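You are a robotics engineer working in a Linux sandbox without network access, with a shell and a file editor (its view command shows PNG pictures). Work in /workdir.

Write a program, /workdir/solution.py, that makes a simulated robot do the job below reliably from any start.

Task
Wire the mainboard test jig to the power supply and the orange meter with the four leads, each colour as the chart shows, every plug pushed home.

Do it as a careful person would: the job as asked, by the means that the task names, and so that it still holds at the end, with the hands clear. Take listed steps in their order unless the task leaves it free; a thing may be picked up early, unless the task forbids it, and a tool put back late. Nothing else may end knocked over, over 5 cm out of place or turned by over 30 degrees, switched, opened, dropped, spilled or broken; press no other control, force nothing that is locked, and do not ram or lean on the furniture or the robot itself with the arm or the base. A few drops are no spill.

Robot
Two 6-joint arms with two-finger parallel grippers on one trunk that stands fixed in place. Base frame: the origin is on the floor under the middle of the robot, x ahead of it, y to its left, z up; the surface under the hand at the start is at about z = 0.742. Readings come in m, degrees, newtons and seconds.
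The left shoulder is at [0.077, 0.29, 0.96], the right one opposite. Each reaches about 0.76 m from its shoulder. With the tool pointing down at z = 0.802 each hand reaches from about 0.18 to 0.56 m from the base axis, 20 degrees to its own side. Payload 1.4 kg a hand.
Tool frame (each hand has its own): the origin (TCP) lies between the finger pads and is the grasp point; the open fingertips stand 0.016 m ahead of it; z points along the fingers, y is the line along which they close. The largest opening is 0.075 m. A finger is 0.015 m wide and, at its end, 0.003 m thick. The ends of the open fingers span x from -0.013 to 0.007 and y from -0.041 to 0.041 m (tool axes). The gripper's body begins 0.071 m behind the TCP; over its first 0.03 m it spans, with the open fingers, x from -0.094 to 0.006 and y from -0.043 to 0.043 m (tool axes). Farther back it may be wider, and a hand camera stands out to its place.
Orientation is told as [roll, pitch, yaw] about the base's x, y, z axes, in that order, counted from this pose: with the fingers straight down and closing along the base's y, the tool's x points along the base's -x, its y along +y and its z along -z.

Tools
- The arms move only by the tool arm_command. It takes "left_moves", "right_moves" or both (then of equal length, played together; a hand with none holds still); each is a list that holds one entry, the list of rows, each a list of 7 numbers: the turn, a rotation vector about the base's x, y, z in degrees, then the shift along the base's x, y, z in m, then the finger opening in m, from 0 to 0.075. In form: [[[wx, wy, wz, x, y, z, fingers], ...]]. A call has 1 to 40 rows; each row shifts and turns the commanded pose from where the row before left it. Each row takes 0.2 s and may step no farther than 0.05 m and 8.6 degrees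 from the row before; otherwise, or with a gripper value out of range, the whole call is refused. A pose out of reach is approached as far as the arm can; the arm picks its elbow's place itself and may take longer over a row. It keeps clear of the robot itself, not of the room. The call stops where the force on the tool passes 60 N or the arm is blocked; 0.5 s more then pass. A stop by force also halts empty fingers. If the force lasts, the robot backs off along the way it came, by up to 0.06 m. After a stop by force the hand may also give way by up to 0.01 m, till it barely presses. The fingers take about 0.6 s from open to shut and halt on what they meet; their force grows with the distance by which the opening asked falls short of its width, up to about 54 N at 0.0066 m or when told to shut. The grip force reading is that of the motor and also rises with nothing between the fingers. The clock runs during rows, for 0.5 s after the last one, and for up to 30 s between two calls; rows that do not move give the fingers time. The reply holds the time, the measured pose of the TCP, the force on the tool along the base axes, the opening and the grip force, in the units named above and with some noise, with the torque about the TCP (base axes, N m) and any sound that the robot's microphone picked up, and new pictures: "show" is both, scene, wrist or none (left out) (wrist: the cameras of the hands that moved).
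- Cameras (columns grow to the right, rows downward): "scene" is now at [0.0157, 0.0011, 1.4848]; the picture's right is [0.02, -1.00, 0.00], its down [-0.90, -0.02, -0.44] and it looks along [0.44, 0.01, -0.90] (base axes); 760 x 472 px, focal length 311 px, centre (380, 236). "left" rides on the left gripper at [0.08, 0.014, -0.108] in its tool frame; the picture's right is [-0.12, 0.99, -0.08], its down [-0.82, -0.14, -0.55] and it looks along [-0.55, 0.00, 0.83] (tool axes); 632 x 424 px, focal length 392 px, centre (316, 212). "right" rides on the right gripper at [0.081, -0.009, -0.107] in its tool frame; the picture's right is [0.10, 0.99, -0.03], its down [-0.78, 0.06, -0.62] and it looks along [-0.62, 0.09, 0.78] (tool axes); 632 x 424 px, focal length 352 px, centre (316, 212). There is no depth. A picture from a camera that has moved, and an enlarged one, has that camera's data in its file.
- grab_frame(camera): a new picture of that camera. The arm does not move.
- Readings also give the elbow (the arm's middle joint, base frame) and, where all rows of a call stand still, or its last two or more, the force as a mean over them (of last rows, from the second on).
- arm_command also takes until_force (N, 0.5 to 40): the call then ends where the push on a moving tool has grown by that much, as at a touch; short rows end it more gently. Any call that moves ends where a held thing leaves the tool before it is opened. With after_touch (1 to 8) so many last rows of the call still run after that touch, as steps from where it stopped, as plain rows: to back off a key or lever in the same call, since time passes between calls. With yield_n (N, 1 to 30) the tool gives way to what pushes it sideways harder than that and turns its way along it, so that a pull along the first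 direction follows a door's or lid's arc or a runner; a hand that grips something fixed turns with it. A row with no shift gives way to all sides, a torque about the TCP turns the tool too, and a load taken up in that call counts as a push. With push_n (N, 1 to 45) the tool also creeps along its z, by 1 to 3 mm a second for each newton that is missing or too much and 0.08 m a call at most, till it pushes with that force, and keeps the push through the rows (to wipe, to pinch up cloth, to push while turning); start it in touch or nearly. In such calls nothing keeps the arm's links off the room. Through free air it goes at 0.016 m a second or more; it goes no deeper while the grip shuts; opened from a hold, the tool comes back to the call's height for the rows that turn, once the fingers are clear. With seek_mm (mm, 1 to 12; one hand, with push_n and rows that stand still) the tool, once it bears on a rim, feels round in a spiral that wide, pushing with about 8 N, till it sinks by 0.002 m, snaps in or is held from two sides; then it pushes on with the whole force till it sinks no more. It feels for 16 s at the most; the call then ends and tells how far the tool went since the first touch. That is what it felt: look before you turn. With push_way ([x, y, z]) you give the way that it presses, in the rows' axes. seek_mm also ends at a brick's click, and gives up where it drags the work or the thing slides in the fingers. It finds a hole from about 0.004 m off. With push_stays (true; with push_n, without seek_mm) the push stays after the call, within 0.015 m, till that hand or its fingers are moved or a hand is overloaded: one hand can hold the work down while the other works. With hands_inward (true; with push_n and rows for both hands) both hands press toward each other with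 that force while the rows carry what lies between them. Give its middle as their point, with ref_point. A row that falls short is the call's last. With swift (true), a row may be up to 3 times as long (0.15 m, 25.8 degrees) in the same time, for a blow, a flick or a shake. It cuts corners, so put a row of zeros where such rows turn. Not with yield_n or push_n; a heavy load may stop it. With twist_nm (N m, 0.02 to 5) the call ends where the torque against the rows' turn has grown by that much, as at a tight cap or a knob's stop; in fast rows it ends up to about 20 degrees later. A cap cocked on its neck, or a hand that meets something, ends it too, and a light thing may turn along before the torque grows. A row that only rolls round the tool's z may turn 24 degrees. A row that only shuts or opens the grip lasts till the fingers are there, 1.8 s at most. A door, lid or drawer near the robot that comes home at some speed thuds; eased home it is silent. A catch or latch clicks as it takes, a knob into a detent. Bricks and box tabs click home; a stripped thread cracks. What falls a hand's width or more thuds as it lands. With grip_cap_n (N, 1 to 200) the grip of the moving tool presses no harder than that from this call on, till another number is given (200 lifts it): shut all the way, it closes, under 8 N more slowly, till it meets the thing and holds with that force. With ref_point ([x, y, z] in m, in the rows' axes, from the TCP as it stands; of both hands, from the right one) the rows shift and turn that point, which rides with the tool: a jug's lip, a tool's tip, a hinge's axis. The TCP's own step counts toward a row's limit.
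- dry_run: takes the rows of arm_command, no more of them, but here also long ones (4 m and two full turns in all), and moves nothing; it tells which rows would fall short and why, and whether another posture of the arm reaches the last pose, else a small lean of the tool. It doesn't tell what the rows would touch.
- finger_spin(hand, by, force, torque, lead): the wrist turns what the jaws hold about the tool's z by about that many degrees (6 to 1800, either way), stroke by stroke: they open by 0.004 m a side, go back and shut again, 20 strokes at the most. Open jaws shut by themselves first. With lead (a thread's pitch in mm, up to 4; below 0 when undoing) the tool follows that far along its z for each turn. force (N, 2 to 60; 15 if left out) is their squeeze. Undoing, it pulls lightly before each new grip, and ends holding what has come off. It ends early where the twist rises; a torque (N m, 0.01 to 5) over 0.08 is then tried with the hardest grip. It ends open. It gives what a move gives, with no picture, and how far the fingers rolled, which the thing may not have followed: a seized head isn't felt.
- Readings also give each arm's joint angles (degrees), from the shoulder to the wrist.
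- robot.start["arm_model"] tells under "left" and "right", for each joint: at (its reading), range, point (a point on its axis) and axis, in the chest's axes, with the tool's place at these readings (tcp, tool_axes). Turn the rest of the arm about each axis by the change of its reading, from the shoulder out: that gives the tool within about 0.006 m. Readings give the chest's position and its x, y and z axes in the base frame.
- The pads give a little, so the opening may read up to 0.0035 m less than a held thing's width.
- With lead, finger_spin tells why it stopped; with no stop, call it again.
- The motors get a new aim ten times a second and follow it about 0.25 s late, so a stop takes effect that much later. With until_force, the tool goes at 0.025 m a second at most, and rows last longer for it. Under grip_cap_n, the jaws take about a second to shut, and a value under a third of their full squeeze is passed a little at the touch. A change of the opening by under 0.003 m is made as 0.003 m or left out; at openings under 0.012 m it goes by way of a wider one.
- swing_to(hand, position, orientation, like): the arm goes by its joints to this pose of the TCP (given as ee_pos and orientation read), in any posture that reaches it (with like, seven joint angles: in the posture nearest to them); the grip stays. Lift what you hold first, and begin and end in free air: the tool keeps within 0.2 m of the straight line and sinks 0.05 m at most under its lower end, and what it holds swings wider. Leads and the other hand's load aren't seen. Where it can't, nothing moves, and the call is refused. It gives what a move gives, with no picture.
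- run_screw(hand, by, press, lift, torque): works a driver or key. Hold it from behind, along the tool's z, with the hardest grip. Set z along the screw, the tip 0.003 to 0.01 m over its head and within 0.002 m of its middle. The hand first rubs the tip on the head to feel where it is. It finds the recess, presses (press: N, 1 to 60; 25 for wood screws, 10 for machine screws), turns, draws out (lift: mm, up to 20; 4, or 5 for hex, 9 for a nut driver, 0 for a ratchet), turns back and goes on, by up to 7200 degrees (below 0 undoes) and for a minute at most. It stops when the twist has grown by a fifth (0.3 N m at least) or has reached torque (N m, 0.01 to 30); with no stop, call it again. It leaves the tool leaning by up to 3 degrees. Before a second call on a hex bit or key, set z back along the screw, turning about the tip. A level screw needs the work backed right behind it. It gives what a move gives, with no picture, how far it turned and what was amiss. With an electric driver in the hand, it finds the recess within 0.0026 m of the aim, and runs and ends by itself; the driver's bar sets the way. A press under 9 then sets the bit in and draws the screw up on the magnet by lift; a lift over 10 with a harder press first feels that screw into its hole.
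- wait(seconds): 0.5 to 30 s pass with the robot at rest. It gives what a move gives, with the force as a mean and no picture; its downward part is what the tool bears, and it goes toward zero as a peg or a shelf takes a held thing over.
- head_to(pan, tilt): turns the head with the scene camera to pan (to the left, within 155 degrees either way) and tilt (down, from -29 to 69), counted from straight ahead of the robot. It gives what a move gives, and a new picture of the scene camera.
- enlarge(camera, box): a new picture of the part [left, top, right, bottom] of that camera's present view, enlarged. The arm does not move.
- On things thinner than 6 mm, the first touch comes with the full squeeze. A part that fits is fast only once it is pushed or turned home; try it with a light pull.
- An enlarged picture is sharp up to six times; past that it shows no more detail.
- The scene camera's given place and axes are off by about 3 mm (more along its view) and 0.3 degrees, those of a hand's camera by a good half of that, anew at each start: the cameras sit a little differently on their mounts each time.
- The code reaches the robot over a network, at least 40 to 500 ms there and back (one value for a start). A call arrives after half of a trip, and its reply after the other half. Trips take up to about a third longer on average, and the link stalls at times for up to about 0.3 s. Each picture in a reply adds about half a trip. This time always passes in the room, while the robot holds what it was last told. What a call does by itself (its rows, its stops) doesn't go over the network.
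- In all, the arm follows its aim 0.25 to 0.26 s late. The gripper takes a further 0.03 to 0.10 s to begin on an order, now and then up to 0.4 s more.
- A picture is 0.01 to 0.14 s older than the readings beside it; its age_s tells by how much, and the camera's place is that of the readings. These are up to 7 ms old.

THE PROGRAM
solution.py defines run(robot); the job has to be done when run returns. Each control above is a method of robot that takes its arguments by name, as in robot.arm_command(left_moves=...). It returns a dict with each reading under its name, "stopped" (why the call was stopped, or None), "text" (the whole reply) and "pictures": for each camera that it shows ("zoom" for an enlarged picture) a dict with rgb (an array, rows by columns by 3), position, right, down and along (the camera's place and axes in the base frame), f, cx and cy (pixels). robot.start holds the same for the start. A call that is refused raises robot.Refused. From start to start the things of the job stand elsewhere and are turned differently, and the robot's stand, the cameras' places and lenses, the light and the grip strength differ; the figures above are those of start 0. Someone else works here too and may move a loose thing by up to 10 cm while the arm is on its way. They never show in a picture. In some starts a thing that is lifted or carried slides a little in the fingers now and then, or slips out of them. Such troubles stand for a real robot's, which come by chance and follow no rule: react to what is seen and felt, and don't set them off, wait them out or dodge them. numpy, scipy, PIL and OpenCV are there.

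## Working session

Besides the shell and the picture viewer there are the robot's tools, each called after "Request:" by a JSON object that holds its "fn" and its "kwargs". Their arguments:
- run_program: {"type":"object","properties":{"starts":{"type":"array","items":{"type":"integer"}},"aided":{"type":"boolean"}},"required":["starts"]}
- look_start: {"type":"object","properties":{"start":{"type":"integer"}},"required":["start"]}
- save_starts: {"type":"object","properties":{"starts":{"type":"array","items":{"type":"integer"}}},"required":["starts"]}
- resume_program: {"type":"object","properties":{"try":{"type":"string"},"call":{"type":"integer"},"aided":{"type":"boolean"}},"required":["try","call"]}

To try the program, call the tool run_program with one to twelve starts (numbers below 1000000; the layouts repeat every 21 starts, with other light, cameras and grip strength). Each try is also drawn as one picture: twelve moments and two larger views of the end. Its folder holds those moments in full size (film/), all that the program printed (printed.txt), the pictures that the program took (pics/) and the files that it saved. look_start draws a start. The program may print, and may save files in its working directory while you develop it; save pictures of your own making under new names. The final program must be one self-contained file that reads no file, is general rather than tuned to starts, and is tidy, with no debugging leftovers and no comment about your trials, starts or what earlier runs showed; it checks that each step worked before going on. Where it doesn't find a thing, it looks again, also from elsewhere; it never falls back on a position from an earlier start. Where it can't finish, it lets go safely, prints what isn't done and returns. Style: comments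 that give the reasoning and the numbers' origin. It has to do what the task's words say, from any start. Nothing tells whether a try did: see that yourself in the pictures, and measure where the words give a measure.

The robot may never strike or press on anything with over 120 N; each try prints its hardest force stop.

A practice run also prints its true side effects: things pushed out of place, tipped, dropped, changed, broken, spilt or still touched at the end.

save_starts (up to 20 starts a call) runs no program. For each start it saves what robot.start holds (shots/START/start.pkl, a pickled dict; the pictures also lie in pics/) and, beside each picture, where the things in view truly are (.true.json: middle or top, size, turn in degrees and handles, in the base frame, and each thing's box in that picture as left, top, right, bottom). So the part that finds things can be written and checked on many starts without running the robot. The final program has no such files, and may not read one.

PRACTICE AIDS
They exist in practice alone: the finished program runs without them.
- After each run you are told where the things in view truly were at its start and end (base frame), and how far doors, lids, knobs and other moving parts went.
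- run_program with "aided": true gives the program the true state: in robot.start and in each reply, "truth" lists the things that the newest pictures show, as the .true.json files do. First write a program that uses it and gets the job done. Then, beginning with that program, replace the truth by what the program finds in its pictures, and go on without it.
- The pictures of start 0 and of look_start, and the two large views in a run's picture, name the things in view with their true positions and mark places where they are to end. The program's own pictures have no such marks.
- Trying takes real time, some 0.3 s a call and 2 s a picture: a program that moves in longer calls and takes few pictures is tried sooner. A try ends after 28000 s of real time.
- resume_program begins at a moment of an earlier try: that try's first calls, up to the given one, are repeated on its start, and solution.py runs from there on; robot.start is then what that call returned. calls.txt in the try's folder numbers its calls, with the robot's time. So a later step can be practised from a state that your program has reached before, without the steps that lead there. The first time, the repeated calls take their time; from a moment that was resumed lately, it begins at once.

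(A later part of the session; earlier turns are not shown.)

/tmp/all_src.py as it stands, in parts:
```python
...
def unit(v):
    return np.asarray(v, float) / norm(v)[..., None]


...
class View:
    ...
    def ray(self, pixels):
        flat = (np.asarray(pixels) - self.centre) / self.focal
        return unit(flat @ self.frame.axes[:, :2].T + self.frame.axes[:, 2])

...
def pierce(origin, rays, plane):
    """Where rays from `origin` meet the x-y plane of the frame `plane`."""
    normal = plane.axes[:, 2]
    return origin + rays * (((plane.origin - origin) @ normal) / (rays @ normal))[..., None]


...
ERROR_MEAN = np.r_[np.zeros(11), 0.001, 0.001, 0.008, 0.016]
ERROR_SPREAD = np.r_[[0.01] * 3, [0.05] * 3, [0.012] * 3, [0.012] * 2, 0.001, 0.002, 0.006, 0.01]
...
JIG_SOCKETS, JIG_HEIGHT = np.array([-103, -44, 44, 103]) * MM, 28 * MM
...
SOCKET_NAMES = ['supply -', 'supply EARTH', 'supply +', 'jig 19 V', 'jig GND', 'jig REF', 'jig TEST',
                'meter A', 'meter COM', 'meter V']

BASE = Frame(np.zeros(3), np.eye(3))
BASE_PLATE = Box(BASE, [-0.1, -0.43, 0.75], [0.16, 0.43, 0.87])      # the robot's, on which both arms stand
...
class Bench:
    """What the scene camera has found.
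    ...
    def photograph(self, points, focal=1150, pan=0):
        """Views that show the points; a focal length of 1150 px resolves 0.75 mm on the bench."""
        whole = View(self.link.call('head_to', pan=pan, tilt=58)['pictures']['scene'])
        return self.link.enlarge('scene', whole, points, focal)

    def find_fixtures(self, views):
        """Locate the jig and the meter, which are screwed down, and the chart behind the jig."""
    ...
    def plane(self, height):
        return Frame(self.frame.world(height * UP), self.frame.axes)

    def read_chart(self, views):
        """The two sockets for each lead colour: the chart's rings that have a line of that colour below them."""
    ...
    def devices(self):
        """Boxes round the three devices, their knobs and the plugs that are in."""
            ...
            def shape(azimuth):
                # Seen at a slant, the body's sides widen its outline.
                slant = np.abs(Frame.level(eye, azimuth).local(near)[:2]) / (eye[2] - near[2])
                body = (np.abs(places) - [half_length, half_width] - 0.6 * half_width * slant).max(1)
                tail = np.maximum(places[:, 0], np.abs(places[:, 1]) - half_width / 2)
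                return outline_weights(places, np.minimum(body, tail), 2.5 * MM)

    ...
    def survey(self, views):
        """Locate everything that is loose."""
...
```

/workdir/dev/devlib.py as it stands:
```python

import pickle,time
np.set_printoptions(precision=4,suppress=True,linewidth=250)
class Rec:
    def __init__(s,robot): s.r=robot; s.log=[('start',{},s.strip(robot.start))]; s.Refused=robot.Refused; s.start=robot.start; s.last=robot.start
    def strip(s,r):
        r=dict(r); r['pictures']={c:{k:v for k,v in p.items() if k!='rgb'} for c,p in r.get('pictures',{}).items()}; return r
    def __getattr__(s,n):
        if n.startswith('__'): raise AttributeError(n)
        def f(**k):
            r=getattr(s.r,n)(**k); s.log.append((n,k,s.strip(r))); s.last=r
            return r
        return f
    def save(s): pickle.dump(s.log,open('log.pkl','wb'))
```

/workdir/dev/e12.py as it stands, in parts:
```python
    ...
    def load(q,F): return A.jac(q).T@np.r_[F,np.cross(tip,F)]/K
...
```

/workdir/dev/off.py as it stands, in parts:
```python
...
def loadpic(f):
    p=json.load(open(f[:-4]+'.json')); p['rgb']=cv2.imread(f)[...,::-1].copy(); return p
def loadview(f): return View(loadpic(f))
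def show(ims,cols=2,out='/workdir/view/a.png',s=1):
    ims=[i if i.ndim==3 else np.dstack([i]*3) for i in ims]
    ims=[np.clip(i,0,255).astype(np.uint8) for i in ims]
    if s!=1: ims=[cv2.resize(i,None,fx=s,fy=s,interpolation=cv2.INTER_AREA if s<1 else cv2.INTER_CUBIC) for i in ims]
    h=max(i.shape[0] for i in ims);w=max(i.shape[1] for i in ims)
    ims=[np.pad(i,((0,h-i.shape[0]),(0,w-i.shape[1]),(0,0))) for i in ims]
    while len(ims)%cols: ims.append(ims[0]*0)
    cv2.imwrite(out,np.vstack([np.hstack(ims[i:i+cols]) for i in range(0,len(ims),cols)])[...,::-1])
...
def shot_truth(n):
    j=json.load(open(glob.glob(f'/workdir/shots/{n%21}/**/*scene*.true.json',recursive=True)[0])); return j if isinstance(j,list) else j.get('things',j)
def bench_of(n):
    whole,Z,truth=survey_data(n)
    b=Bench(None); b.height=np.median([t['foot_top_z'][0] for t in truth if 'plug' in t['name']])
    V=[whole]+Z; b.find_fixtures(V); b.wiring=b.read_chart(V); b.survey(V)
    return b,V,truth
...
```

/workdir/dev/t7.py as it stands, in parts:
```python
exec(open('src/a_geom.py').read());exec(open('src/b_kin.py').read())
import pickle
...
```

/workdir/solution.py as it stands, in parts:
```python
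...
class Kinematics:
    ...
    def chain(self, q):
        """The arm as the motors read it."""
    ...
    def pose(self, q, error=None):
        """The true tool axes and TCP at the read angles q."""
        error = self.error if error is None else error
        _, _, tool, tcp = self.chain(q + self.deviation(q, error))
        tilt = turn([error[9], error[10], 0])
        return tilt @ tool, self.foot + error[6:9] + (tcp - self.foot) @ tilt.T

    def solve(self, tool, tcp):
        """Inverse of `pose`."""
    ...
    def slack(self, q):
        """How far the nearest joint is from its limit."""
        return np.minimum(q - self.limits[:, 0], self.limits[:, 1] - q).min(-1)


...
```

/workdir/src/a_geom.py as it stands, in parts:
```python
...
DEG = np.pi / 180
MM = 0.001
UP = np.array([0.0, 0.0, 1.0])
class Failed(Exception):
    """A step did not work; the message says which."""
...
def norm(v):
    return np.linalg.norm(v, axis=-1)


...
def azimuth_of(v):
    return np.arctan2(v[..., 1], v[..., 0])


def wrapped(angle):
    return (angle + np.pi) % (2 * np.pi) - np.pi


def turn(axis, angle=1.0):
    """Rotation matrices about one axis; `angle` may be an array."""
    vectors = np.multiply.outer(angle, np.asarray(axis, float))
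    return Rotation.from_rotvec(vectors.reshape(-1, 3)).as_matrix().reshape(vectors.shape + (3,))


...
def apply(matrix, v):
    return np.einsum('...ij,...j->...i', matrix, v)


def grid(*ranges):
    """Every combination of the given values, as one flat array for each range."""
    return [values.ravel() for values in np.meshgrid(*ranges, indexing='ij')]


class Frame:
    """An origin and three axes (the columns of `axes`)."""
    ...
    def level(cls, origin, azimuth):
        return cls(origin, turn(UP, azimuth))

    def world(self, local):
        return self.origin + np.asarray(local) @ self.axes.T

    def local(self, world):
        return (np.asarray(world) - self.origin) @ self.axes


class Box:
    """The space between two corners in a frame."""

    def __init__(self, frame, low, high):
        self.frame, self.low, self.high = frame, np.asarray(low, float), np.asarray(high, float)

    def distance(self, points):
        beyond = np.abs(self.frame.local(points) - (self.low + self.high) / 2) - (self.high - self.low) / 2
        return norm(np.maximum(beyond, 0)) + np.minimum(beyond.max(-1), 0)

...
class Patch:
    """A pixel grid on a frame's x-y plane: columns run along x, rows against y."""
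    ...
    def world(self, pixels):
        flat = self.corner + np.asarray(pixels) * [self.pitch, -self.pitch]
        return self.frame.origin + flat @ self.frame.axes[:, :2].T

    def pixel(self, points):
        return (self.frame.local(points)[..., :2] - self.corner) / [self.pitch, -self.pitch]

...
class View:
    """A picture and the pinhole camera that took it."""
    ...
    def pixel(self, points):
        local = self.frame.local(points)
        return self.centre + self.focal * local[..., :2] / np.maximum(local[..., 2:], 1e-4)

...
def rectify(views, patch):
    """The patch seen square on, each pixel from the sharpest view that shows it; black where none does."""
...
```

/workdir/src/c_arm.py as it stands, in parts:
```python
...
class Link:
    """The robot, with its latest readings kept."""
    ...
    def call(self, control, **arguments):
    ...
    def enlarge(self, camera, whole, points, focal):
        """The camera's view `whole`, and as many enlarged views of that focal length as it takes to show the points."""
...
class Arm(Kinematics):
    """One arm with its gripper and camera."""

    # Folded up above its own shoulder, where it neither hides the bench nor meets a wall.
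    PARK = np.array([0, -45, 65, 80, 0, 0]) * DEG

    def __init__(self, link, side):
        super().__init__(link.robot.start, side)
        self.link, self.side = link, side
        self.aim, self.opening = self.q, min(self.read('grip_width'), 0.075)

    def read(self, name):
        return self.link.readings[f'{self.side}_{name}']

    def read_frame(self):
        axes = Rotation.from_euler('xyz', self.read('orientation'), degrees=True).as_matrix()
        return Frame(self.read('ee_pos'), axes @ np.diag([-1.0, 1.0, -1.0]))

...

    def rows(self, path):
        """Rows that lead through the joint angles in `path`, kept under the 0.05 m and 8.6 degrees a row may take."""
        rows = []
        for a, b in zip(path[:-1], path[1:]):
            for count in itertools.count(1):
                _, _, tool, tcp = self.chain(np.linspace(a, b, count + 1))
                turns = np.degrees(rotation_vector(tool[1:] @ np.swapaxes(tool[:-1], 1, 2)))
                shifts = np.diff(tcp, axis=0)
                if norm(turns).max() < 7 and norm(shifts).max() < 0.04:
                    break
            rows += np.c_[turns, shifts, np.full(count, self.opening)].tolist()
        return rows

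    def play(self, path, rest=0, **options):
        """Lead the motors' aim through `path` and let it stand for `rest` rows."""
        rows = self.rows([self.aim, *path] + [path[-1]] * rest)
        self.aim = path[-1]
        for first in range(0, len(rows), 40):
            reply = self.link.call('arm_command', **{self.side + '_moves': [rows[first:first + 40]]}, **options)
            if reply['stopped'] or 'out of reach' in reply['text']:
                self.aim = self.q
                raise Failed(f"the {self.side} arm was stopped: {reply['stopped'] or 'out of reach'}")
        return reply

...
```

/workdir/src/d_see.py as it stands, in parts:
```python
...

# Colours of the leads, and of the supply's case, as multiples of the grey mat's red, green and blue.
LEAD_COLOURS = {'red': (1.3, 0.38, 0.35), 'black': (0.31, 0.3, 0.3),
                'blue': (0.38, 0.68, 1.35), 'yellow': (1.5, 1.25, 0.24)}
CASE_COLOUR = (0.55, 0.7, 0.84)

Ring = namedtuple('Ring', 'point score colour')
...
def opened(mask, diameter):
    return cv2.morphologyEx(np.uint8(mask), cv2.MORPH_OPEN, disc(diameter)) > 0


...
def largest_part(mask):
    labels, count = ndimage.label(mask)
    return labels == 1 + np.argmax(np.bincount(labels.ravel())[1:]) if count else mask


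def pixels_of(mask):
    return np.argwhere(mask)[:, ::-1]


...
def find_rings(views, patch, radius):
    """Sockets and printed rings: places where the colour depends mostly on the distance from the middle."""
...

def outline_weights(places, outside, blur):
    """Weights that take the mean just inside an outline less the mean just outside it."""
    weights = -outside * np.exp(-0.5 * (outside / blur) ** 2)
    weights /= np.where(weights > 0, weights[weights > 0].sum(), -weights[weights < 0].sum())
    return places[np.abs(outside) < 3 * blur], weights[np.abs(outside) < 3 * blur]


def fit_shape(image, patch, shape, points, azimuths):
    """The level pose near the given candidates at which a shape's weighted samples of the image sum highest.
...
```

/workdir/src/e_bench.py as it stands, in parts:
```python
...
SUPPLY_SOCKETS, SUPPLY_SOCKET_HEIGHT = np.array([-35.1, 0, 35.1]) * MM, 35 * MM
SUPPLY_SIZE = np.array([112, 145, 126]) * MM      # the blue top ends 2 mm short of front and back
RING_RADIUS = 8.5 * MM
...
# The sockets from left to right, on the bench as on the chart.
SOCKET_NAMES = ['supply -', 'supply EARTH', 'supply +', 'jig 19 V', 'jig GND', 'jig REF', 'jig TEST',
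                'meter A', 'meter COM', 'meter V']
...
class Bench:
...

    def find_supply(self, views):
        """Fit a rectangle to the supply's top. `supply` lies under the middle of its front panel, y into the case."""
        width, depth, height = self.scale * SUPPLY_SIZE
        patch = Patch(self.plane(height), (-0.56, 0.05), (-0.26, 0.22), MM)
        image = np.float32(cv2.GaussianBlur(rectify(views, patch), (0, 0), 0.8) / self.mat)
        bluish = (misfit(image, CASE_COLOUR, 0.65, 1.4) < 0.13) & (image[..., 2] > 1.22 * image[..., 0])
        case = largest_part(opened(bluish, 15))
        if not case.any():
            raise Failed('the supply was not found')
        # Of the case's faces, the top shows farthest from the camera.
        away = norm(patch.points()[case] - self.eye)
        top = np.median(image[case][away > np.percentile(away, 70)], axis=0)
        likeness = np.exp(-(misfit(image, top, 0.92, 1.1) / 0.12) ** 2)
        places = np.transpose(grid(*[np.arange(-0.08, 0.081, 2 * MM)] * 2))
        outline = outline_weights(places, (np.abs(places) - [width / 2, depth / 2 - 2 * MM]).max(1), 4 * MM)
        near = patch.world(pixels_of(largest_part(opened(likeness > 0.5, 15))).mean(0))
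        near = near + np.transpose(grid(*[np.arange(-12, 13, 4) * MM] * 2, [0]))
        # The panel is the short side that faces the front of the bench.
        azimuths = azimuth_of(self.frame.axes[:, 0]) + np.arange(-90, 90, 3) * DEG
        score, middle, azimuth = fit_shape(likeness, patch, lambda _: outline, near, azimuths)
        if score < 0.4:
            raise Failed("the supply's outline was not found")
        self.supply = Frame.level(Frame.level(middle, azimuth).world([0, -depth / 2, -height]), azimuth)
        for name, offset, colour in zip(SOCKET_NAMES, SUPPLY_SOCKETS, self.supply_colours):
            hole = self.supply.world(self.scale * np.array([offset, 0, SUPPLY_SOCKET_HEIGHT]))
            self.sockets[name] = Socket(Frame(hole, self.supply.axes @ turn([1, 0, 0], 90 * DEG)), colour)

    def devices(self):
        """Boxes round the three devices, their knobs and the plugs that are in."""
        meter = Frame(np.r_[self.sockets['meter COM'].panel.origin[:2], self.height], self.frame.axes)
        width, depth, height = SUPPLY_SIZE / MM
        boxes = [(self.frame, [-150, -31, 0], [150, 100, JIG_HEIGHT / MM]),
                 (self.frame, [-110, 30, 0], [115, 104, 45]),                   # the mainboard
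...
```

View /workdir/view/a.png

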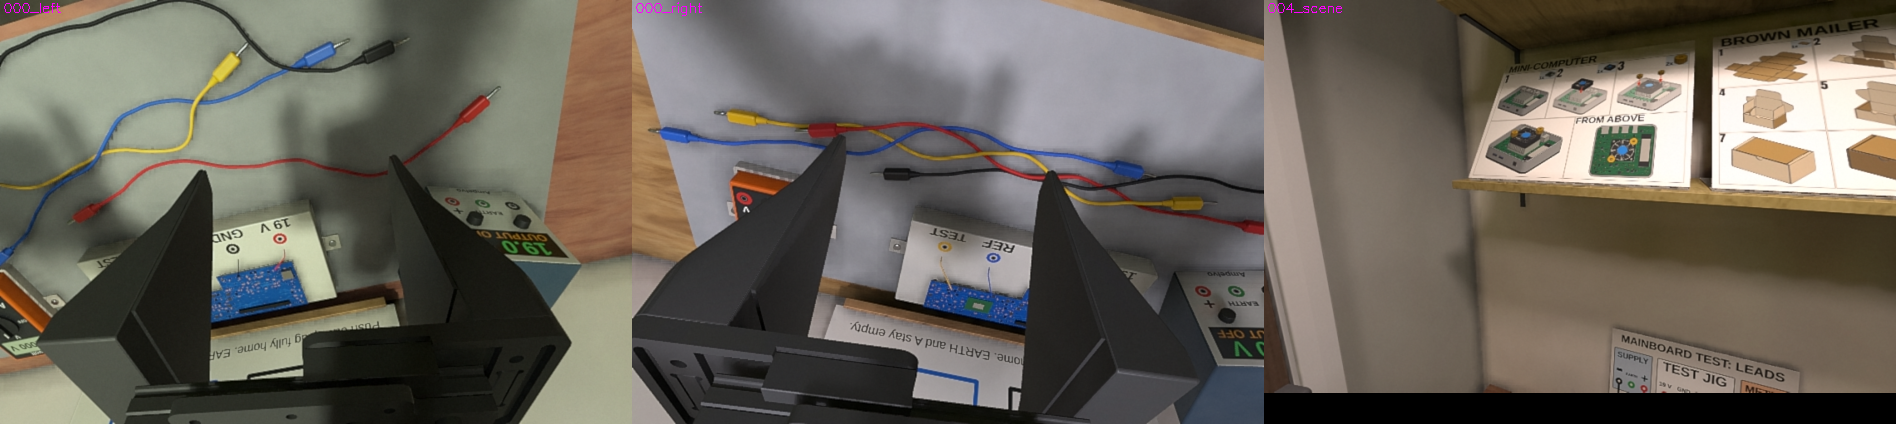

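```bash
cd /workdir && python3 - <<'EOF'
s=open('src/a_geom.py').read()
s=s.replace('''        return (np.asarray(world) - self.origin) @ self.axes

''','''        return (np.asarray(world) - self.origin) @ self.axes

    def inverse(self):
        return Frame(self.local(np.zeros(3)), self.axes.T)

    def __matmul__(self, inner):
        return Frame(self.world(inner.origin), self.axes @ inner.axes)

''',1)
open('src/a_geom.py','w').write(s)
s=open('src/c_arm.py').read()
s=s.replace('''        self.aim, self.opening = self.q, min(self.read('grip_width'), 0.075)
''','''        self.aim, self.opening = self.q, self.WIDEST
        self.mount = self.read_frame().inverse() @ View(link.robot.start['pictures'][side]).frame
''').replace('''    PARK = np.array([0, -45, 65, 80, 0, 0]) * DEG
''','''    PARK = np.array([0, -45, 65, 80, 0, 0]) * DEG
    WIDEST = 0.075
    # N m per rad by which a joint is held back from its aim, from the force readings under a push.
    STIFFNESS = np.array([230, 230, 230, 14, 14, 11])
''').replace('''    def rows(self, path):''','''    def frame(self):
        """Where the tool truly is."""
        tool, tcp = self.pose(self.q)
        return Frame(tcp, tool)

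    def look(self, points=None, focal=0):
        """The hand camera's view, and enlarged ones of any given points, each with the camera's true place."""
        views = [View(self.link.call('grab_frame', camera=self.side)['pictures'][self.side])]
        camera = views[0].frame = self.frame() @ self.mount
        if points is not None:
            views = self.link.enlarge(self.side, views[0], points, focal)
        for view in views:
            view.frame = camera
        return views

    def rows(self, path):''').replace('''{reply['stopped'] or 'out of reach'}")''','''{reply['stopped'] or [l for l in reply['text'].split(chr(10)) if 'reach' in l]}")''')
open('src/c_arm.py','w').write(s)
EOF
cat > src/f_plan.py <<'EOF'
# ---------------------------------------------------------------- keeping clear

def hand_shape(opening):
    """Spheres (tool frame) that cover the gripper, measured from its outline in pictures.

    Their radii include a margin that grows away from the fingertips, as the effect of a wrong lean does."""
    depths = np.array([16, 10, 3, -4, -12, -20, -28, -36, -43, -50]) * MM
    heels = np.interp(-depths, np.array([-16, 33.5, 43.5, 49]) * MM, np.array([-5.5, -54.5, -74.5, -94]) * MM)
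    thicknesses = np.interp(-depths, np.array([-16, 3, 20, 35, 50]) * MM, np.array([3, 7, 13, 20, 28]) * MM)
    spheres = [(x, side * (opening / 2 + thickness), z, 0)
               for z, heel, thickness in zip(depths, heels, thicknesses)
               for x in np.linspace(heel, 6 * MM, 2 + int(-heel / 0.016)) for side in (-1, 1)]
    spheres += zip(*grid(np.linspace(-0.094, 0.006, 4), np.linspace(-0.045, 0.045, 4), [-0.055, -0.085], [0]))
    spheres += [(-0.044, 0, z, 0.028) for z in (-0.11, -0.14)]                          # motors
    spheres += [(0.02, 0, -0.122, 0.002), (0.055, 0, -0.122, 0.002), (0.087, 0, -0.12, 0.008)]    # camera and stalk
    spheres = np.array(spheres)
    return spheres[:, :3], spheres[:, 3] + 0.06 * norm(spheres[:, :3] - [0, 0, 0.016])


class Pilot:
    """Finds and takes ways for one arm that touch nothing, while the other arm is parked."""

    def __init__(self, arm, bench):
        self.arm, self.bench = arm, bench
        self.random = np.random.default_rng(0)

    def obstacles(self):
        frame, foot = self.bench.frame, self.arm.foot
        return self.bench.devices() + [
            Box(frame, [-2, -2, -1], [2, 2, 0]),                    # bench top
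            Box(frame, [-2, 0.165, 0], [2, 2, 2]),                  # back wall
            Box(frame, [-2, -2, 0], [-0.6, 2, 2]),                  # side wall with the door and its lever
            Box(frame, [-2, -0.02, 0.56], [2, 2, 2]),               # shelves
            Box(self.bench.chart.frame, [-0.215, 0, -0.1], [0.215, 0.35, 0.005]),
            BASE_PLATE,
            Box(BASE, [-0.2, -0.07, 0], [0.02, 0.07, 2]),           # mast and head
            Box(Frame.level(foot, 0), [-0.06, -0.06, -0.2], [0.07, 0.06, 0.05]),                # own shoulder
            Box(Frame.level(foot * [1, -1, 1], 0), [-0.2, -0.08, -0.2], [0.18, 0.08, 0.5])]     # the parked arm

    def clearance(self, q, opening, load=()):
        """For each row of joint angles, the gap between the obstacles and the arm with its load (tool frame)."""
        centres, radii = hand_shape(opening)
        centres = np.vstack([centres, *load])
        tool, tcp = self.arm.pose(q)
        joints = self.arm.chain(q).joints
        limb = [*np.linspace(joints[:, 2], joints[:, 3], 6), joints[:, 4]]
        points = np.concatenate([tcp[:, None] + centres @ np.swapaxes(tool, 1, 2), np.stack(limb, 1)], 1)
        radii = np.r_[radii, [3 * MM] * len(load), [0.045] * len(limb)]
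        return np.min([(box.distance(points) - radii).min(1) for box in self.obstacles()], axis=0)

    def room(self, q, opening, load=()):
        """Like `clearance`, but -1 for poses within 3 degrees of a joint's limit."""
        room, reached = np.full(len(q), -1.0), self.arm.slack(q) > 3 * DEG
        if reached.any():
            room[reached] = self.clearance(q[reached], opening, load)
        return room

    def leg(self, start, end):
        """Joint angles on which the TCP goes straight while the tool turns as the joints would turn it."""
        _, _, tool, tcp = self.arm.chain(np.linspace(start, end, 3 + int(np.abs(end - start).max() / (4 * DEG))))
        return self.arm.angles(tool, np.linspace(tcp[0], tcp[-1], len(tcp)))[1:]

    def go(self, goal, load=(), margin=0.02):
        """Go straight if that is free, else by way of a point that is sought ever farther from the middle."""
        arm, trouble = self.arm, Failed(f'no free way was found for the {self.arm.side} arm')
        for attempt, spread in enumerate(np.linspace(0, 1, 150)):
            start = arm.q
            ends = np.array([start, goal])
            middle = arm.chain(ends).tcp.mean(0) + spread * self.random.normal([0, 0, 0.1], [0.12, 0.12, 0.06])
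            via = arm.angles(arm.chain(ends.mean(0) + spread * self.random.normal(0, 0.4, 6)).tool, middle)
            path = np.vstack([self.leg(start, via), self.leg(via, goal)])
            if (np.abs(np.diff(path, axis=0)).max() < 12 * DEG and
                    arm.slack(path).min() > min(0, arm.slack(start) - DEG) and
                    self.clearance(path, arm.opening, load).min() >
                    min(margin, self.clearance(ends, arm.opening, load).min() - MM)):
                return arm.move(path, rest=1)
        raise trouble


EOF
cat > src/g_calib.py <<'EOF'
# ---------------------------------------------------------------- calibration

def features(views, patch):
    """SIFT features of a flat surface seen square on: their places, angles and descriptors."""
    grey = cv2.cvtColor(rectify(views, patch), cv2.COLOR_RGB2GRAY)
    keys, descriptors = cv2.SIFT_create(contrastThreshold=0.02).detectAndCompute(grey, None)
    return patch.world(np.reshape([key.pt for key in keys], (-1, 2))), [key.angle * DEG for key in keys], descriptors


def match(view, patch, reference):
    """Pixels of `view` that show the reference features of a patch, and those features' places."""
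    margin = np.array([-0.04, 0.04])        # an uncalibrated hand camera is off by up to this much
    low, high = patch.frame.local(patch.world([[0, patch.shape[0]], [patch.shape[1], 0]]))
    points, angles, descriptors = features([view], Patch(patch.frame, [low[0], high[0]] + margin,
                                                         [low[1], high[1]] + margin, patch.pitch))
    places, known_angles, known = reference
    if min(len(points), len(places)) > 10:
        pairs = [(a.queryIdx, a.trainIdx) for a, b in cv2.BFMatcher().knnMatch(descriptors, known, 2)
                 if a.distance < 0.85 * b.distance and
                 abs(wrapped(angles[a.queryIdx] - known_angles[a.trainIdx])) < 25 * DEG]
        if len(pairs) > 10:
            seen, meant = np.transpose(pairs)
            _, agree = cv2.findHomography(patch.pixel(points[seen]), patch.pixel(places[meant]), cv2.RANSAC, 3)
            agree = agree[:, 0] > 0
            if agree.sum() > 10:
                return view.pixel(points[seen[agree]]), places[meant[agree]]
    return np.zeros((0, 2)), np.zeros((0, 3))


def viewpoints(pilot, count=10):
    """Poses, as unlike each other as can be found, from which the hand camera has the jig or the meter in view."""
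    arm, bench, random = pilot.arm, pilot.bench, pilot.random
    sockets = [bench.sockets[name].panel for name in SOCKET_NAMES[3:]]
    targets = random.choice([panel.world([0, 0.06, 0]) for panel in sockets], 4000)
    pitch, yaw, roll = random.uniform([110, -30, -100], [210, 30, 100], (len(targets), 3)).T * DEG
    tool = arm.chain(np.c_[azimuth_of(targets - arm.foot), pitch, np.zeros((len(targets), 2)), yaw, roll]).tool
    # The fingers fill the picture's lower half, so the target is put 25 degrees off the tool's axis.
    sight = arm.mount.origin + np.outer(random.uniform(0.2, 0.28, len(targets)), turn([0, 1, 0], -25 * DEG) @ UP)
    q = arm.solve(tool, targets - apply(tool, sight))
    q = q[pilot.room(q, arm.WIDEST) > 0.035]
    chosen = [arm.PARK]
    for _ in range(count):
        chosen.append(q[norm(q[:, None] - chosen).min(1).argmax()])
    return sorted(chosen[1:], key=lambda pose: pose[5])


def calibrate(pilots, bench):
    """Fit both arms' errors and the bench's height so that all cameras agree on the flat, printed surfaces."""
    scale, meter = bench.scale, bench.sockets['meter COM'].panel
    surfaces = [Patch(bench.plane(scale * JIG_HEIGHT), (-0.135, 0.135), (-0.028, 0.014), 0.5 * MM),
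                Patch(meter, (-0.035, 0.035), (-0.012, 0.118), 0.5 * MM),
                Patch(bench.plane(scale * 39 * MM), (-0.105, 0.105), (0.03, 0.1), 0.5 * MM),     # the mainboard
                bench.chart]
    references = [features(bench.views, patch) for patch in surfaces]
    shots = []
    for index, pilot in enumerate(pilots):
        for goal in viewpoints(pilot):
            pilot.go(goal, margin=0.035)
            view = pilot.arm.look()[0]
            pixels, places = zip(*[match(view, *surface) for surface in zip(surfaces, references)])
            surface = np.repeat(range(len(surfaces)), [len(found) for found in pixels])
            shots.append((index, pilot.arm.q, view, np.vstack(pixels), np.vstack(places), surface))
        pilot.go(pilot.arm.PARK, margin=0.035)
    return shots


EOF
cat > dev/d2.py <<'EOF'
def run(robot):
    rb=Rec(robot);link=Link(rb);arms=[Arm(link,s) for s in('left','right')]
    try:
        for a in arms:
            try: a.move([Arm.PARK])
            except Failed as e: print(e,np.degrees(a.q)); a.move([Arm.PARK])
        b=Bench(link)
        V=b.photograph(np.transpose(grid(np.arange(0.2,0.76,0.05),np.arange(-0.55,0.56,0.05),[b.height])))
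        b.find_fixtures(V); V+=b.photograph(b.chart.points()[::50,::50],700)
        print(len(V),b.read_chart(V)); b.survey(V)
        tips=[]
        for a in arms:
            for o in (0.075,0.02):
                a.opening=o;a.play([a.aim],rest=3)
                tips.append((a.side,a.read('grip_width'),a.frame(),a.look(a.frame().world([[0.006,y,0.016] for y in(-0.042,0.042)]),900)))
            a.opening=0.075
        t0=time.process_time()
        shots=calibrate([Pilot(a,b) for a in arms],b)
        print([len(s[3]) for s in shots],time.process_time()-t0,link.readings['time'])
        D=lambda v:dict(rgb=v.rgb,f=v.focal,cx=v.centre[0]+.5,cy=v.centre[1]+.5,position=v.frame.origin,right=v.frame.axes[:,0],down=v.frame.axes[:,1],along=v.frame.axes[:,2])
        pickle.dump(dict(start=robot.start,V=[D(v) for v in V],shots=[(s[0],s[1],D(s[2]),*s[3:]) for s in shots],tips=[(s,w,f.origin,f.axes,[D(v) for v in vs]) for s,w,f,vs in tips]),open('cal.pkl','wb'))
    finally: rb.save()
    print(' '*3000)
EOF
cat > mk.sh <<'EOF'
cd /workdir; cat src/*.py dev/devlib.py dev/$1.py > solution.py; python3 -m pyflakes solution.py 2>/dev/null | head
EOF
cat >> dev/off.py <<'EOF'
class FakeRobot:
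    class Refused(Exception): pass
    def __init__(s,n): s.start=pickle.load(open(f'/workdir/shots/{n%21}/start.pkl','rb'))
def fake_arm(n,side):
    class A(Arm):
        fq=Arm.PARK
        @property
        def q(s): return s.fq
        def move(s,path,rest=0): s.path=path; s.fq=path[-1]
    return A(Link(FakeRobot(n)),side)
EOF
cat > /tmp/t.py <<'EOF'
exec(open('/workdir/dev/off.py').read())
for n in (8,7):
    b,V,truth=bench_of(n)
    for s in('left','right'):
        p=Pilot(fake_arm(n,s),b);t0=time.time();Q=viewpoints(p);t1=time.time();o=[]
        for q in Q+[Arm.PARK]:
            try: p.go(q,margin=0.035);o.append(len(p.arm.path))
            except Failed: o.append(None)
        print(n,s,round(t1-t0,1),round(time.time()-t1,1),o)
print(np.degrees(Q).round())
EOF
python3 /tmp/t.py; bash mk.sh d2
```

```text
8 left 0.4 0.6 [29, 15, 16, 28, 17, 18, 21, 23, 31, 17, None]
8 right 0.3 0.2 [33, 35, 21, 22, 23, 22, 21, 27, 34, 22, None]
7 left 0.1 0.2 [34, 19, 22, 16, 18, 16, 13, 29, 16, 16, None]
7 right 0.4 0.2 [34, 44, 27, 23, 21, 35, 21, 22, 22, 40, None]
[[ -19.   53.   32.   93.  -18. -106.]
 [ -15.   33.  147.  -66.   -5.  -92.]
 [ -29.   20.  101.   29.  -35.  -48.]
 [  46.   46.   67.   33.   37.  -44.]
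 [  26.   27.  127.  -35.   18.  -10.]
 [ -23.   54.   29.   91.  -15.   21.]
 [ -39.   27.   98.   28.  -43.   64.]
 [  31.   27.   97.   19.   32.   65.]
 [  15.   32.  139.  -58.   13.   92.]
 [  37.   63.   23.   78.   34.  101.]]
```

```bash
cd /workdir && sed -i 's/PARK = np.array(\[0, -45, 65, 80, 0, 0\])/PARK = np.array([0, -28, 60, 88, 0, 0])/' src/c_arm.py && sed -i 's/\[0.18, 0.08, 0.5\]/[0.22, 0.08, 0.5]/' src/f_plan.py && python3 /tmp/t.py | head -4; bash mk.sh d2
```

```text
8 left 0.4 1.4 [43, 22, 21, 34, 17, 20, 35, 31, 19, 17, 34]
8 right 0.3 0.1 [29, 35, 21, 22, 15, 28, 18, 20, 20, 32, 35]
7 left 0.2 0.1 [32, 19, 27, 14, 14, 16, 24, 21, 14, 19, 26]
7 right 0.4 0.2 [30, 44, 27, 21, 27, 19, 21, 22, 22, 40, 33]
```

Request:
{"fn": "run_program", "kwargs": {"starts": [0,8,10], "aided": true}}

```text
start 0: the program ran to its end; ended at 161 s after 66 calls; force stops 0; side effects: none; picture: runs/021_start0/film.png
truly, at the start (base frame, m): red patch lead middle [0.354, 0.104, 0.746]; red banana plug middle [0.37, 0.329, 0.748], turned -29.0 degrees; red banana plug middle [0.407, -0.123, 0.748], turned 12.0 degrees; yellow patch lead middle [0.354, -0.127, 0.746]; yellow banana plug middle [0.399, 0.093, 0.748], turned -15.0 degrees; yellow banana plug middle [0.399, -0.341, 0.748], turned -5.0 degrees; black patch lead middle [0.28, 0.0, 0.746]; black banana plug middle [0.246, 0.223, 0.748], turned 17.0 degrees; black banana plug middle [0.23, -0.222, 0.748], turned -9.0 degrees; blue patch lead middle [0.266, -0.128, 0.745]; blue banana plug middle [0.234, 0.092, 0.748], turned 33.0 degrees; blue banana plug middle [0.318, -0.337, 0.748], turned 33.0 degrees; small power supply middle [0.447, 0.247, 0.806], turned -87.0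 degrees; orange meter middle [0.504, -0.289, 0.76], turned -86.0 degrees
truly, at the end (base frame, m): red patch lead middle [0.354, 0.104, 0.746]; red banana plug middle [0.37, 0.329, 0.748], turned -29.0 degrees; red banana plug middle [0.407, -0.123, 0.748], turned 12.0 degrees; yellow patch lead middle [0.354, -0.127, 0.746]; yellow banana plug middle [0.399, 0.093, 0.748], turned -15.0 degrees; yellow banana plug middle [0.399, -0.341, 0.748], turned -5.0 degrees; black patch lead middle [0.28, 0.0, 0.746]; black banana plug middle [0.246, 0.223, 0.748], turned 17.0 degrees; black banana plug middle [0.23, -0.222, 0.748], turned -9.0 degrees; blue patch lead middle [0.266, -0.128, 0.745]; blue banana plug middle [0.234, 0.092, 0.748], turned 33.0 degrees; blue banana plug middle [0.318, -0.337, 0.748], turned 33.0 degrees

start 8: the program crashed; ended at 11 s after 11 calls; force stops 0; side effects: none; picture: runs/021_start8/film.png
truly, at the start (base frame, m): red patch lead middle [0.308, 0.119, 0.753]; red banana plug middle [0.265, 0.306, 0.755], turned -46.0 degrees; red banana plug middle [0.402, -0.08, 0.755], turned 49.0 degrees; yellow patch lead middle [0.401, 0.033, 0.753]; yellow banana plug middle [0.266, 0.217, 0.755], turned 22.0 degrees; yellow banana plug middle [0.486, -0.171, 0.755], turned 7.0 degrees; black patch lead middle [0.318, 0.127, 0.753]; black banana plug middle [0.198, 0.296, 0.755], turned -6.0 degrees; black banana plug middle [0.517, 0.025, 0.755], turned 83.0 degrees; blue patch lead middle [0.355, -0.119, 0.751]; blue banana plug middle [0.237, 0.08, 0.755], turned 36.0 degrees; blue banana plug middle [0.515, -0.247, 0.755], turned 91.0 degrees; small power supply middle [0.314, 0.451, 0.812], turned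 -43.0 degrees
truly, at the end (base frame, m): red patch lead middle [0.308, 0.119, 0.753]; red banana plug middle [0.265, 0.306, 0.755], turned -46.0 degrees; red banana plug middle [0.402, -0.08, 0.755], turned 49.0 degrees; yellow patch lead middle [0.401, 0.033, 0.753]; yellow banana plug middle [0.266, 0.217, 0.755], turned 22.0 degrees; yellow banana plug middle [0.486, -0.171, 0.755], turned 7.0 degrees; black patch lead middle [0.318, 0.127, 0.753]; black banana plug middle [0.198, 0.296, 0.755], turned -6.0 degrees; black banana plug middle [0.517, 0.025, 0.755], turned 83.0 degrees; blue patch lead middle [0.355, -0.119, 0.751]; blue banana plug middle [0.237, 0.08, 0.755], turned 36.0 degrees; blue banana plug middle [0.515, -0.247, 0.755], turned 91.0 degrees
9 {'red': ['supply +', 'jig 19 V'], 'black': ['supply -', 'jig GND'], 'blue': ['jig REF', 'meter COM'], 'yellow': ['jig TEST', 'meter V']}
Traceback (most recent call last):
  File "solution.py", line 849, in run
    print(len(V),b.read_chart(V)); b.survey(V)
                                   ~~~~~~~~^^^
  File "solution.py", line 673, in survey
    self.find_supply(views)
    ~~~~~~~~~~~~~~~~^^^^^^^
  File "solution.py", line 609, in find_supply
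    raise Failed("the supply's outline was not found")
<run_path>.Failed: the supply's outline was not found

start 10: the program ran to its end; ended at 175 s after 67 calls; force stops 0; side effects: none; picture: runs/021_start10/film.png
truly, at the start (base frame, m): red patch lead middle [0.345, 0.05, 0.744]; red banana plug middle [0.324, 0.271, 0.747], turned 9.0 degrees; red banana plug middle [0.437, -0.141, 0.747], turned 49.0 degrees; yellow patch lead middle [0.366, -0.186, 0.744]; yellow banana plug middle [0.421, 0.023, 0.747], turned -8.0 degrees; yellow banana plug middle [0.437, -0.355, 0.747], turned 71.0 degrees; black patch lead middle [0.298, 0.125, 0.744]; black banana plug middle [0.271, 0.361, 0.747], turned 6.0 degrees; black banana plug middle [0.325, -0.111, 0.747], turned 6.0 degrees; blue patch lead middle [0.252, -0.095, 0.743]; blue banana plug middle [0.266, 0.132, 0.747], turned 11.0 degrees; blue banana plug middle [0.278, -0.303, 0.747], turned 41.0 degrees; orange meter middle [0.536, -0.269, 0.759], turned -85.0 degrees; small power supply middle [0.482, 0.319, 0.806], turned -27.0 degrees
truly, at the end (base frame, m): red patch lead middle [0.345, 0.05, 0.744]; red banana plug middle [0.324, 0.271, 0.747], turned 9.0 degrees; red banana plug middle [0.437, -0.141, 0.747], turned 49.0 degrees; yellow patch lead middle [0.366, -0.186, 0.744]; yellow banana plug middle [0.421, 0.023, 0.747], turned -8.0 degrees; yellow banana plug middle [0.437, -0.355, 0.747], turned 71.0 degrees; black patch lead middle [0.298, 0.125, 0.744]; black banana plug middle [0.271, 0.361, 0.747], turned 6.0 degrees; black banana plug middle [0.325, -0.111, 0.747], turned 6.0 degrees; blue patch lead middle [0.252, -0.095, 0.743]; blue banana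 plug middle [0.266, 0.132, 0.747], turned 11.0 degrees; blue banana plug middle [0.278, -0.303, 0.747], turned 41.0 degrees
```

```bash
cd /workdir && cat > /tmp/t.py <<'EOF'
exec(open('/workdir/dev/off.py').read())
ims=[loadpic(sorted(glob.glob('runs/021_start8/pics/*scene.png'))[-1])['rgb'][:424,:632]]
D=pickle.load(open('runs/021_start0/cal.pkl','rb'))
for s,w,o,a,vs in D['tips']:
    v=View(vs[-1]);im=v.rgb.copy();f=Frame(o,a)
    for y in(-w/2,w/2): cv2.circle(im,tuple(v.pixel(f.world([0.006,y,0.016])).round().astype(int)),2,(255,0,0),-1)
    ims.append(im)
ims.append(loadpic(sorted(glob.glob('runs/021_start10/pics/*scene.png'))[-1])['rgb'][:424,60:692])
show(ims,3)
EOF
python3 /tmp/t.py; cat runs/021_start{0,10}/printed.txt | cut -c1-300
```

```text
9 {'red': ['supply +', 'jig 19 V'], 'black': ['supply -', 'jig GND'], 'blue': ['jig REF', 'meter COM'], 'yellow': ['jig TEST', 'meter V']}
[133, 109, 75, 210, 168, 156, 0, 193, 58, 134, 46, 130, 153, 89, 140, 141, 40, 77, 131, 185] 7.67885183 161.0
                                                                                                                                                                                                                                                                                                            
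9 {'red': ['supply +', 'jig 19 V'], 'black': ['supply -', 'jig GND'], 'blue': ['jig REF', 'meter COM'], 'yellow': ['jig TEST', 'meter V']}
[170, 60, 146, 14, 139, 0, 104, 80, 55, 85, 25, 17, 141, 68, 104, 73, 62, 138, 113, 74] 6.986489929999999 175.0
                                                                                                                                                                                                                                                                                                            
```

View /workdir/view/a.png

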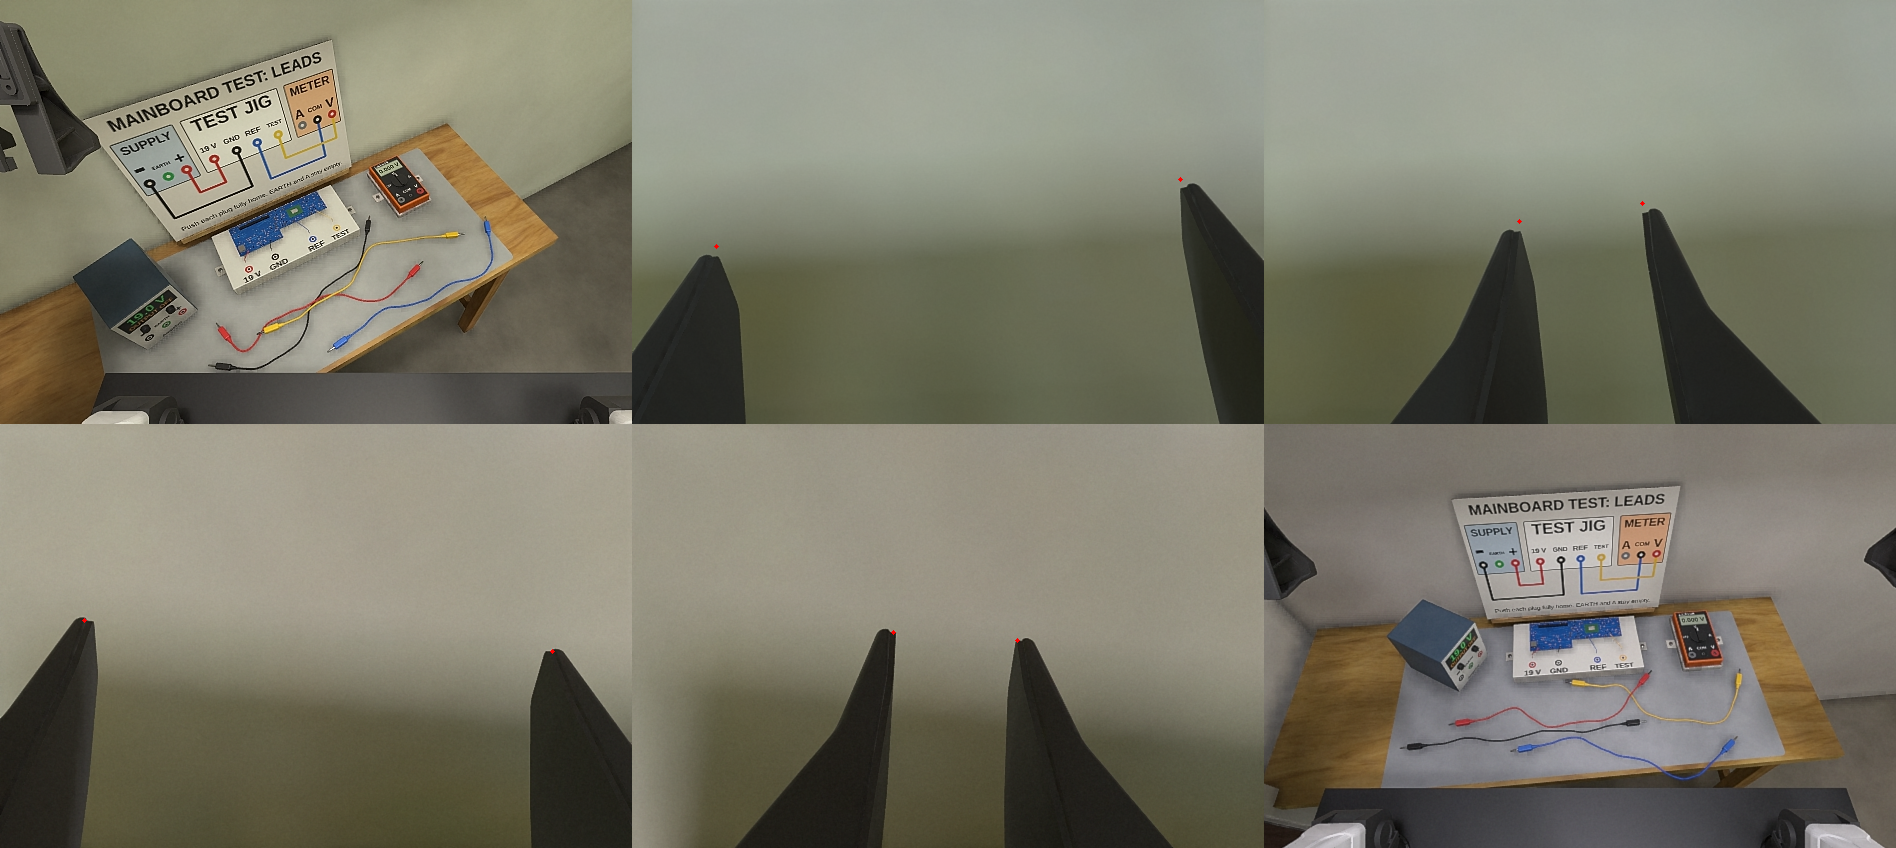

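```bash
cd /workdir && python3 - <<'EOF'
s=open('src/d_see.py').read()
s=s.replace('''def outline_weights(''','''def beyond_polygon(places, corners):
    """About how far each place lies outside a convex polygon; negative inside."""
    normals = unit((np.roll(corners, 1, axis=0) - corners)[:, ::-1] * [1, -1])
    normals *= np.where((normals * (corners - corners.mean(0))).sum(1) < 0, -1, 1)[:, None]
    return (places @ normals.T - (corners * normals).sum(1)).max(1)


def outline_weights(''')
open('src/d_see.py','w').write(s)
s=open('src/e_bench.py').read()
i=s.index('    def find_supply(');j=s.index('        for name, offset, colour in zip(SOCKET_NAMES, SUPPLY_SOCKETS')
s=s[:i]+'''    def find_supply(self, views):
        """Fit the outline of the supply's blue case. `supply` lies under the middle of its front panel, y into the case."""
        width, depth, height = self.scale * SUPPLY_SIZE
        patch = Patch(self.plane(height / 2), (-0.6, 0.05), (-0.28, 0.26), MM)
        image = np.float32(cv2.GaussianBlur(rectify(views, patch), (0, 0), 1) / self.mat)
        # Hue is used because shade changes it little: 0 for the mat, 0.2 for the case, 0.55 for lead and mainboard.
        blueness = (image[..., 2] - image[..., 0]) / (image[..., 2] + image[..., 0] + 0.05)
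        blueness[(blueness > 0.36) | (image[..., 0] > 0.8)] = 0
        case = largest_part(opened(blueness > 0.09, 21))
        if not case.any():
            raise Failed('the supply was not found')
        likeness = np.clip(2 * blueness / np.median(blueness[case]) - 0.5, 0, 1)
        corners = Box(BASE, [-width / 2, SUPPLY_RIM - depth / 2, -height / 2],
                      [width / 2, depth / 2 - SUPPLY_RIM, height / 2]).corners()
        faces = [1, 3, 7, 5], [0, 1, 3, 2], [4, 5, 7, 6], [2, 3, 7, 6]      # top, both sides and back

        def shape(azimuth):
            eye = Frame.level(middle, azimuth).local(self.eye)
            outline = pierce(eye, corners - eye, BASE)[:, :2]
            places = np.transpose(grid(*[np.arange(-0.16, 0.16, 0.7 * blur)] * 2))
            return outline_weights(places, np.min([beyond_polygon(places, outline[face]) for face in faces], 0), blur)

        middle = patch.world(pixels_of(case).mean(0))
        azimuths = azimuth_of(self.frame.axes[:, 0]) + np.arange(-100, 101, 5) * DEG
        for blur in (10 * MM, 5 * MM, 3 * MM):
            near = middle + np.transpose(grid(*[np.arange(-4, 5) * blur] * 2, [0]))
            score, middle, *azimuths = fit_shape(likeness, patch, shape, near, azimuths)
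        self.sscore = score
        if score < 0.5:
            raise Failed("the supply's outline was not found")
        self.supply = Frame.level(middle, azimuths[0]) @ Frame.level([0, -depth / 2, -height / 2], 0)
'''+s[j:]
s=s.replace("SUPPLY_SIZE = np.array([112, 145, 126]) * MM      # the blue top ends 2 mm short of front and back","SUPPLY_SIZE, SUPPLY_RIM = np.array([112, 145, 126]) * MM, 2 * MM       # the panel stands out of the blue case by its rim")
open('src/e_bench.py','w').write(s)
s=open('src/d_see.py').read()
s=s.replace("# Colours of the leads, and of the supply's case, as","# Colours of the leads, as").replace("CASE_COLOUR = (0.55, 0.7, 0.84)\n","")
open('src/d_see.py','w').write(s)
s=open('src/g_calib.py').read()
s=s.replace('''def features(''','''def fingertip_offset(view, tips, downward):
    """The shift of the camera that makes it see the two fingertips where they are."""
    grey = cv2.GaussianBlur(cv2.cvtColor(view.rgb, cv2.COLOR_RGB2GRAY), (0, 0), 1)
    pixels = pixels_of(np.ones_like(grey))
    per_mm = view.focal * MM / norm(tips[0] - view.frame.origin)
    rays = []
    for tip in tips:
        near = pixels[norm(pixels - view.pixel(tip)) < 8 * per_mm]
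        shades = grey[near[:, 1], near[:, 0]]
        finger = near[shades < (np.percentile(shades, 1) + np.median(shades)) / 2]
        down = finger @ unit(view.pixel(tip + MM * downward) - view.pixel(tip))
        rays.append(view.ray(finger[down < down.min() + 1.2 * per_mm].mean(0)))
    return least_squares(lambda shift: np.cross(tips - view.frame.origin - shift * MM, rays).ravel() / MM, np.zeros(3)).x * MM


def features(''')
i=s.index('    return shots')
s=s[:i]+'''    fit_errors([pilot.arm for pilot in pilots], bench, shots)
    return shots


def fit_errors(arms, bench, shots):
    """Each feature lies on its ray from the scene camera. The unknowns are the arms' errors and how far along the rays the
    surfaces lie: all of them together, each of the meter, the mainboard and the chart, and the chart's two slopes."""
    spread = np.r_[ERROR_SPREAD, ERROR_SPREAD, 0.012, 0.001, 0.003, 0.02, 0.02, 0.1]

    def unpack(x):
        x = x * spread
        return ERROR_MEAN + x[:-6].reshape(2, -1), x[-6:]

    def misses(x):
        errors, (stretch, *own, sideways, upward) = unpack(x)
        poses = [arm.pose(np.array([shot[1] for shot in shots]), error) for arm, error in zip(arms, errors)]
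        result = []
        for i, (index, _, view, pixels, places, surface) in enumerate(shots):
            slopes = (surface == 3) * (bench.chart.frame.local(places)[:, :2] @ [sideways, upward] - 0.2 * upward)
            places = places + (places - bench.eye) * (stretch + np.r_[0, own][surface] + slopes)[:, None]
            view.frame = Frame(poses[index][1][i], poses[index][0][i]) @ arms[index].mount
            result.append(view.pixel(places) - pixels)
        return np.vstack(result)

    # The model holds to about a pixel, so a picture counts as 10 such measurements at most.
    share = np.concatenate([np.full(len(shot[3]), 10 / (len(shot[3]) + 20)) for shot in shots])
    x = np.zeros(len(spread))
    for tolerance in (50, 8, 3):
        weights = np.sqrt(share / (1 + (norm(misses(x)) / tolerance) ** 2))[:, None]
        x = least_squares(lambda x: np.r_[(weights * misses(x)).ravel(), x], x, method='lm', ftol=1e-4).x
    errors, (stretch, *rest) = unpack(x)
    print('cal', np.median(norm(misses(x))), stretch, np.array(rest), np.round(x, 1))
    for arm, error in zip(arms, errors):
        arm.error = error
    bench.height += stretch * (bench.height - bench.eye[2])
    return misses(x)


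'''
open('src/g_calib.py','w').write(s)
EOF
cat > /tmp/t.py <<'EOF'
exec(open('/workdir/dev/off.py').read())
def rep(n,b):
    T=[t for t in shot_truth(n) if 'supply' in t['name']][0]
    pn=b.sockets['supply EARTH'].panel
    R=find_rings(b.views,Patch(pn,(-0.06,0.06),(-0.015,0.015),0.0006),RING_RADIUS*b.scale)
    print(n,'supply',round(b.sscore,2),round(np.degrees(azimuth_of(b.supply.axes[:,0]))-T['yaw'],1),sorted([np.round(pn.local(r.point)[:2]*1e3/b.scale,1).tolist() for r in R if r.score>0.6]))
for n in [21,1,2,3,4,5,6,7,8,9]:
    b,V,truth=bench_of(n);rep(n,b)
for n,h in [(0,.743),(8,.749),(10,.741)]:
    V=[loadview(f) for f in sorted(glob.glob(f'runs/021_start{n}/pics/*.png'))[3:12]]
    b=Bench(None);b.height=h;b.find_fixtures(V);b.read_chart(V);b.survey(V);rep(n,b)
for n in (0,10):
    D=pickle.load(open(f'runs/021_start{n}/cal.pkl','rb'));V=[View(v) for v in D['V']]
    r=FakeRobot(n);r.start=D['start'];arms=[Arm(Link(r),s) for s in('left','right')]
    for s,w,o,a,vs in D['tips']:
        f=Frame(o,a);d=a.T@fingertip_offset(View(vs[-1]),f.world([[0.005,y*(w/2+0.001),0.016] for y in(-1,1)]),-a[:,0]);print(s,w,d*1e3)
        if w>0.05: arms[s=='right'].mount.origin+=d
    b=Bench(None);b.find_fixtures(V);t0=time.time()
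    shots=[(s[0],s[1],View(s[2]),*s[3:]) for s in D['shots']]
    m=fit_errors(arms,b,shots);print(b.height,time.time()-t0)
    print([np.round(np.median(x,0),1).tolist() for x in np.split(m,np.cumsum([len(s[3]) for s in shots])[:-1]) if len(x)])
EOF
python3 /tmp/t.py
```

```text
Traceback (most recent call last):
  File "/tmp/t.py", line 8, in <module>
    b,V,truth=bench_of(n);rep(n,b)
              ~~~~~~~~^^^
  File "<string>", line 29, in bench_of
  File "/tmp/all_src.py", line 687, in survey
    self.find_supply(views)
    ~~~~~~~~~~~~~~~~^^^^^^^
  File "/tmp/all_src.py", line 623, in find_supply
    raise Failed("the supply's outline was not found")
Failed: the supply's outline was not found
```

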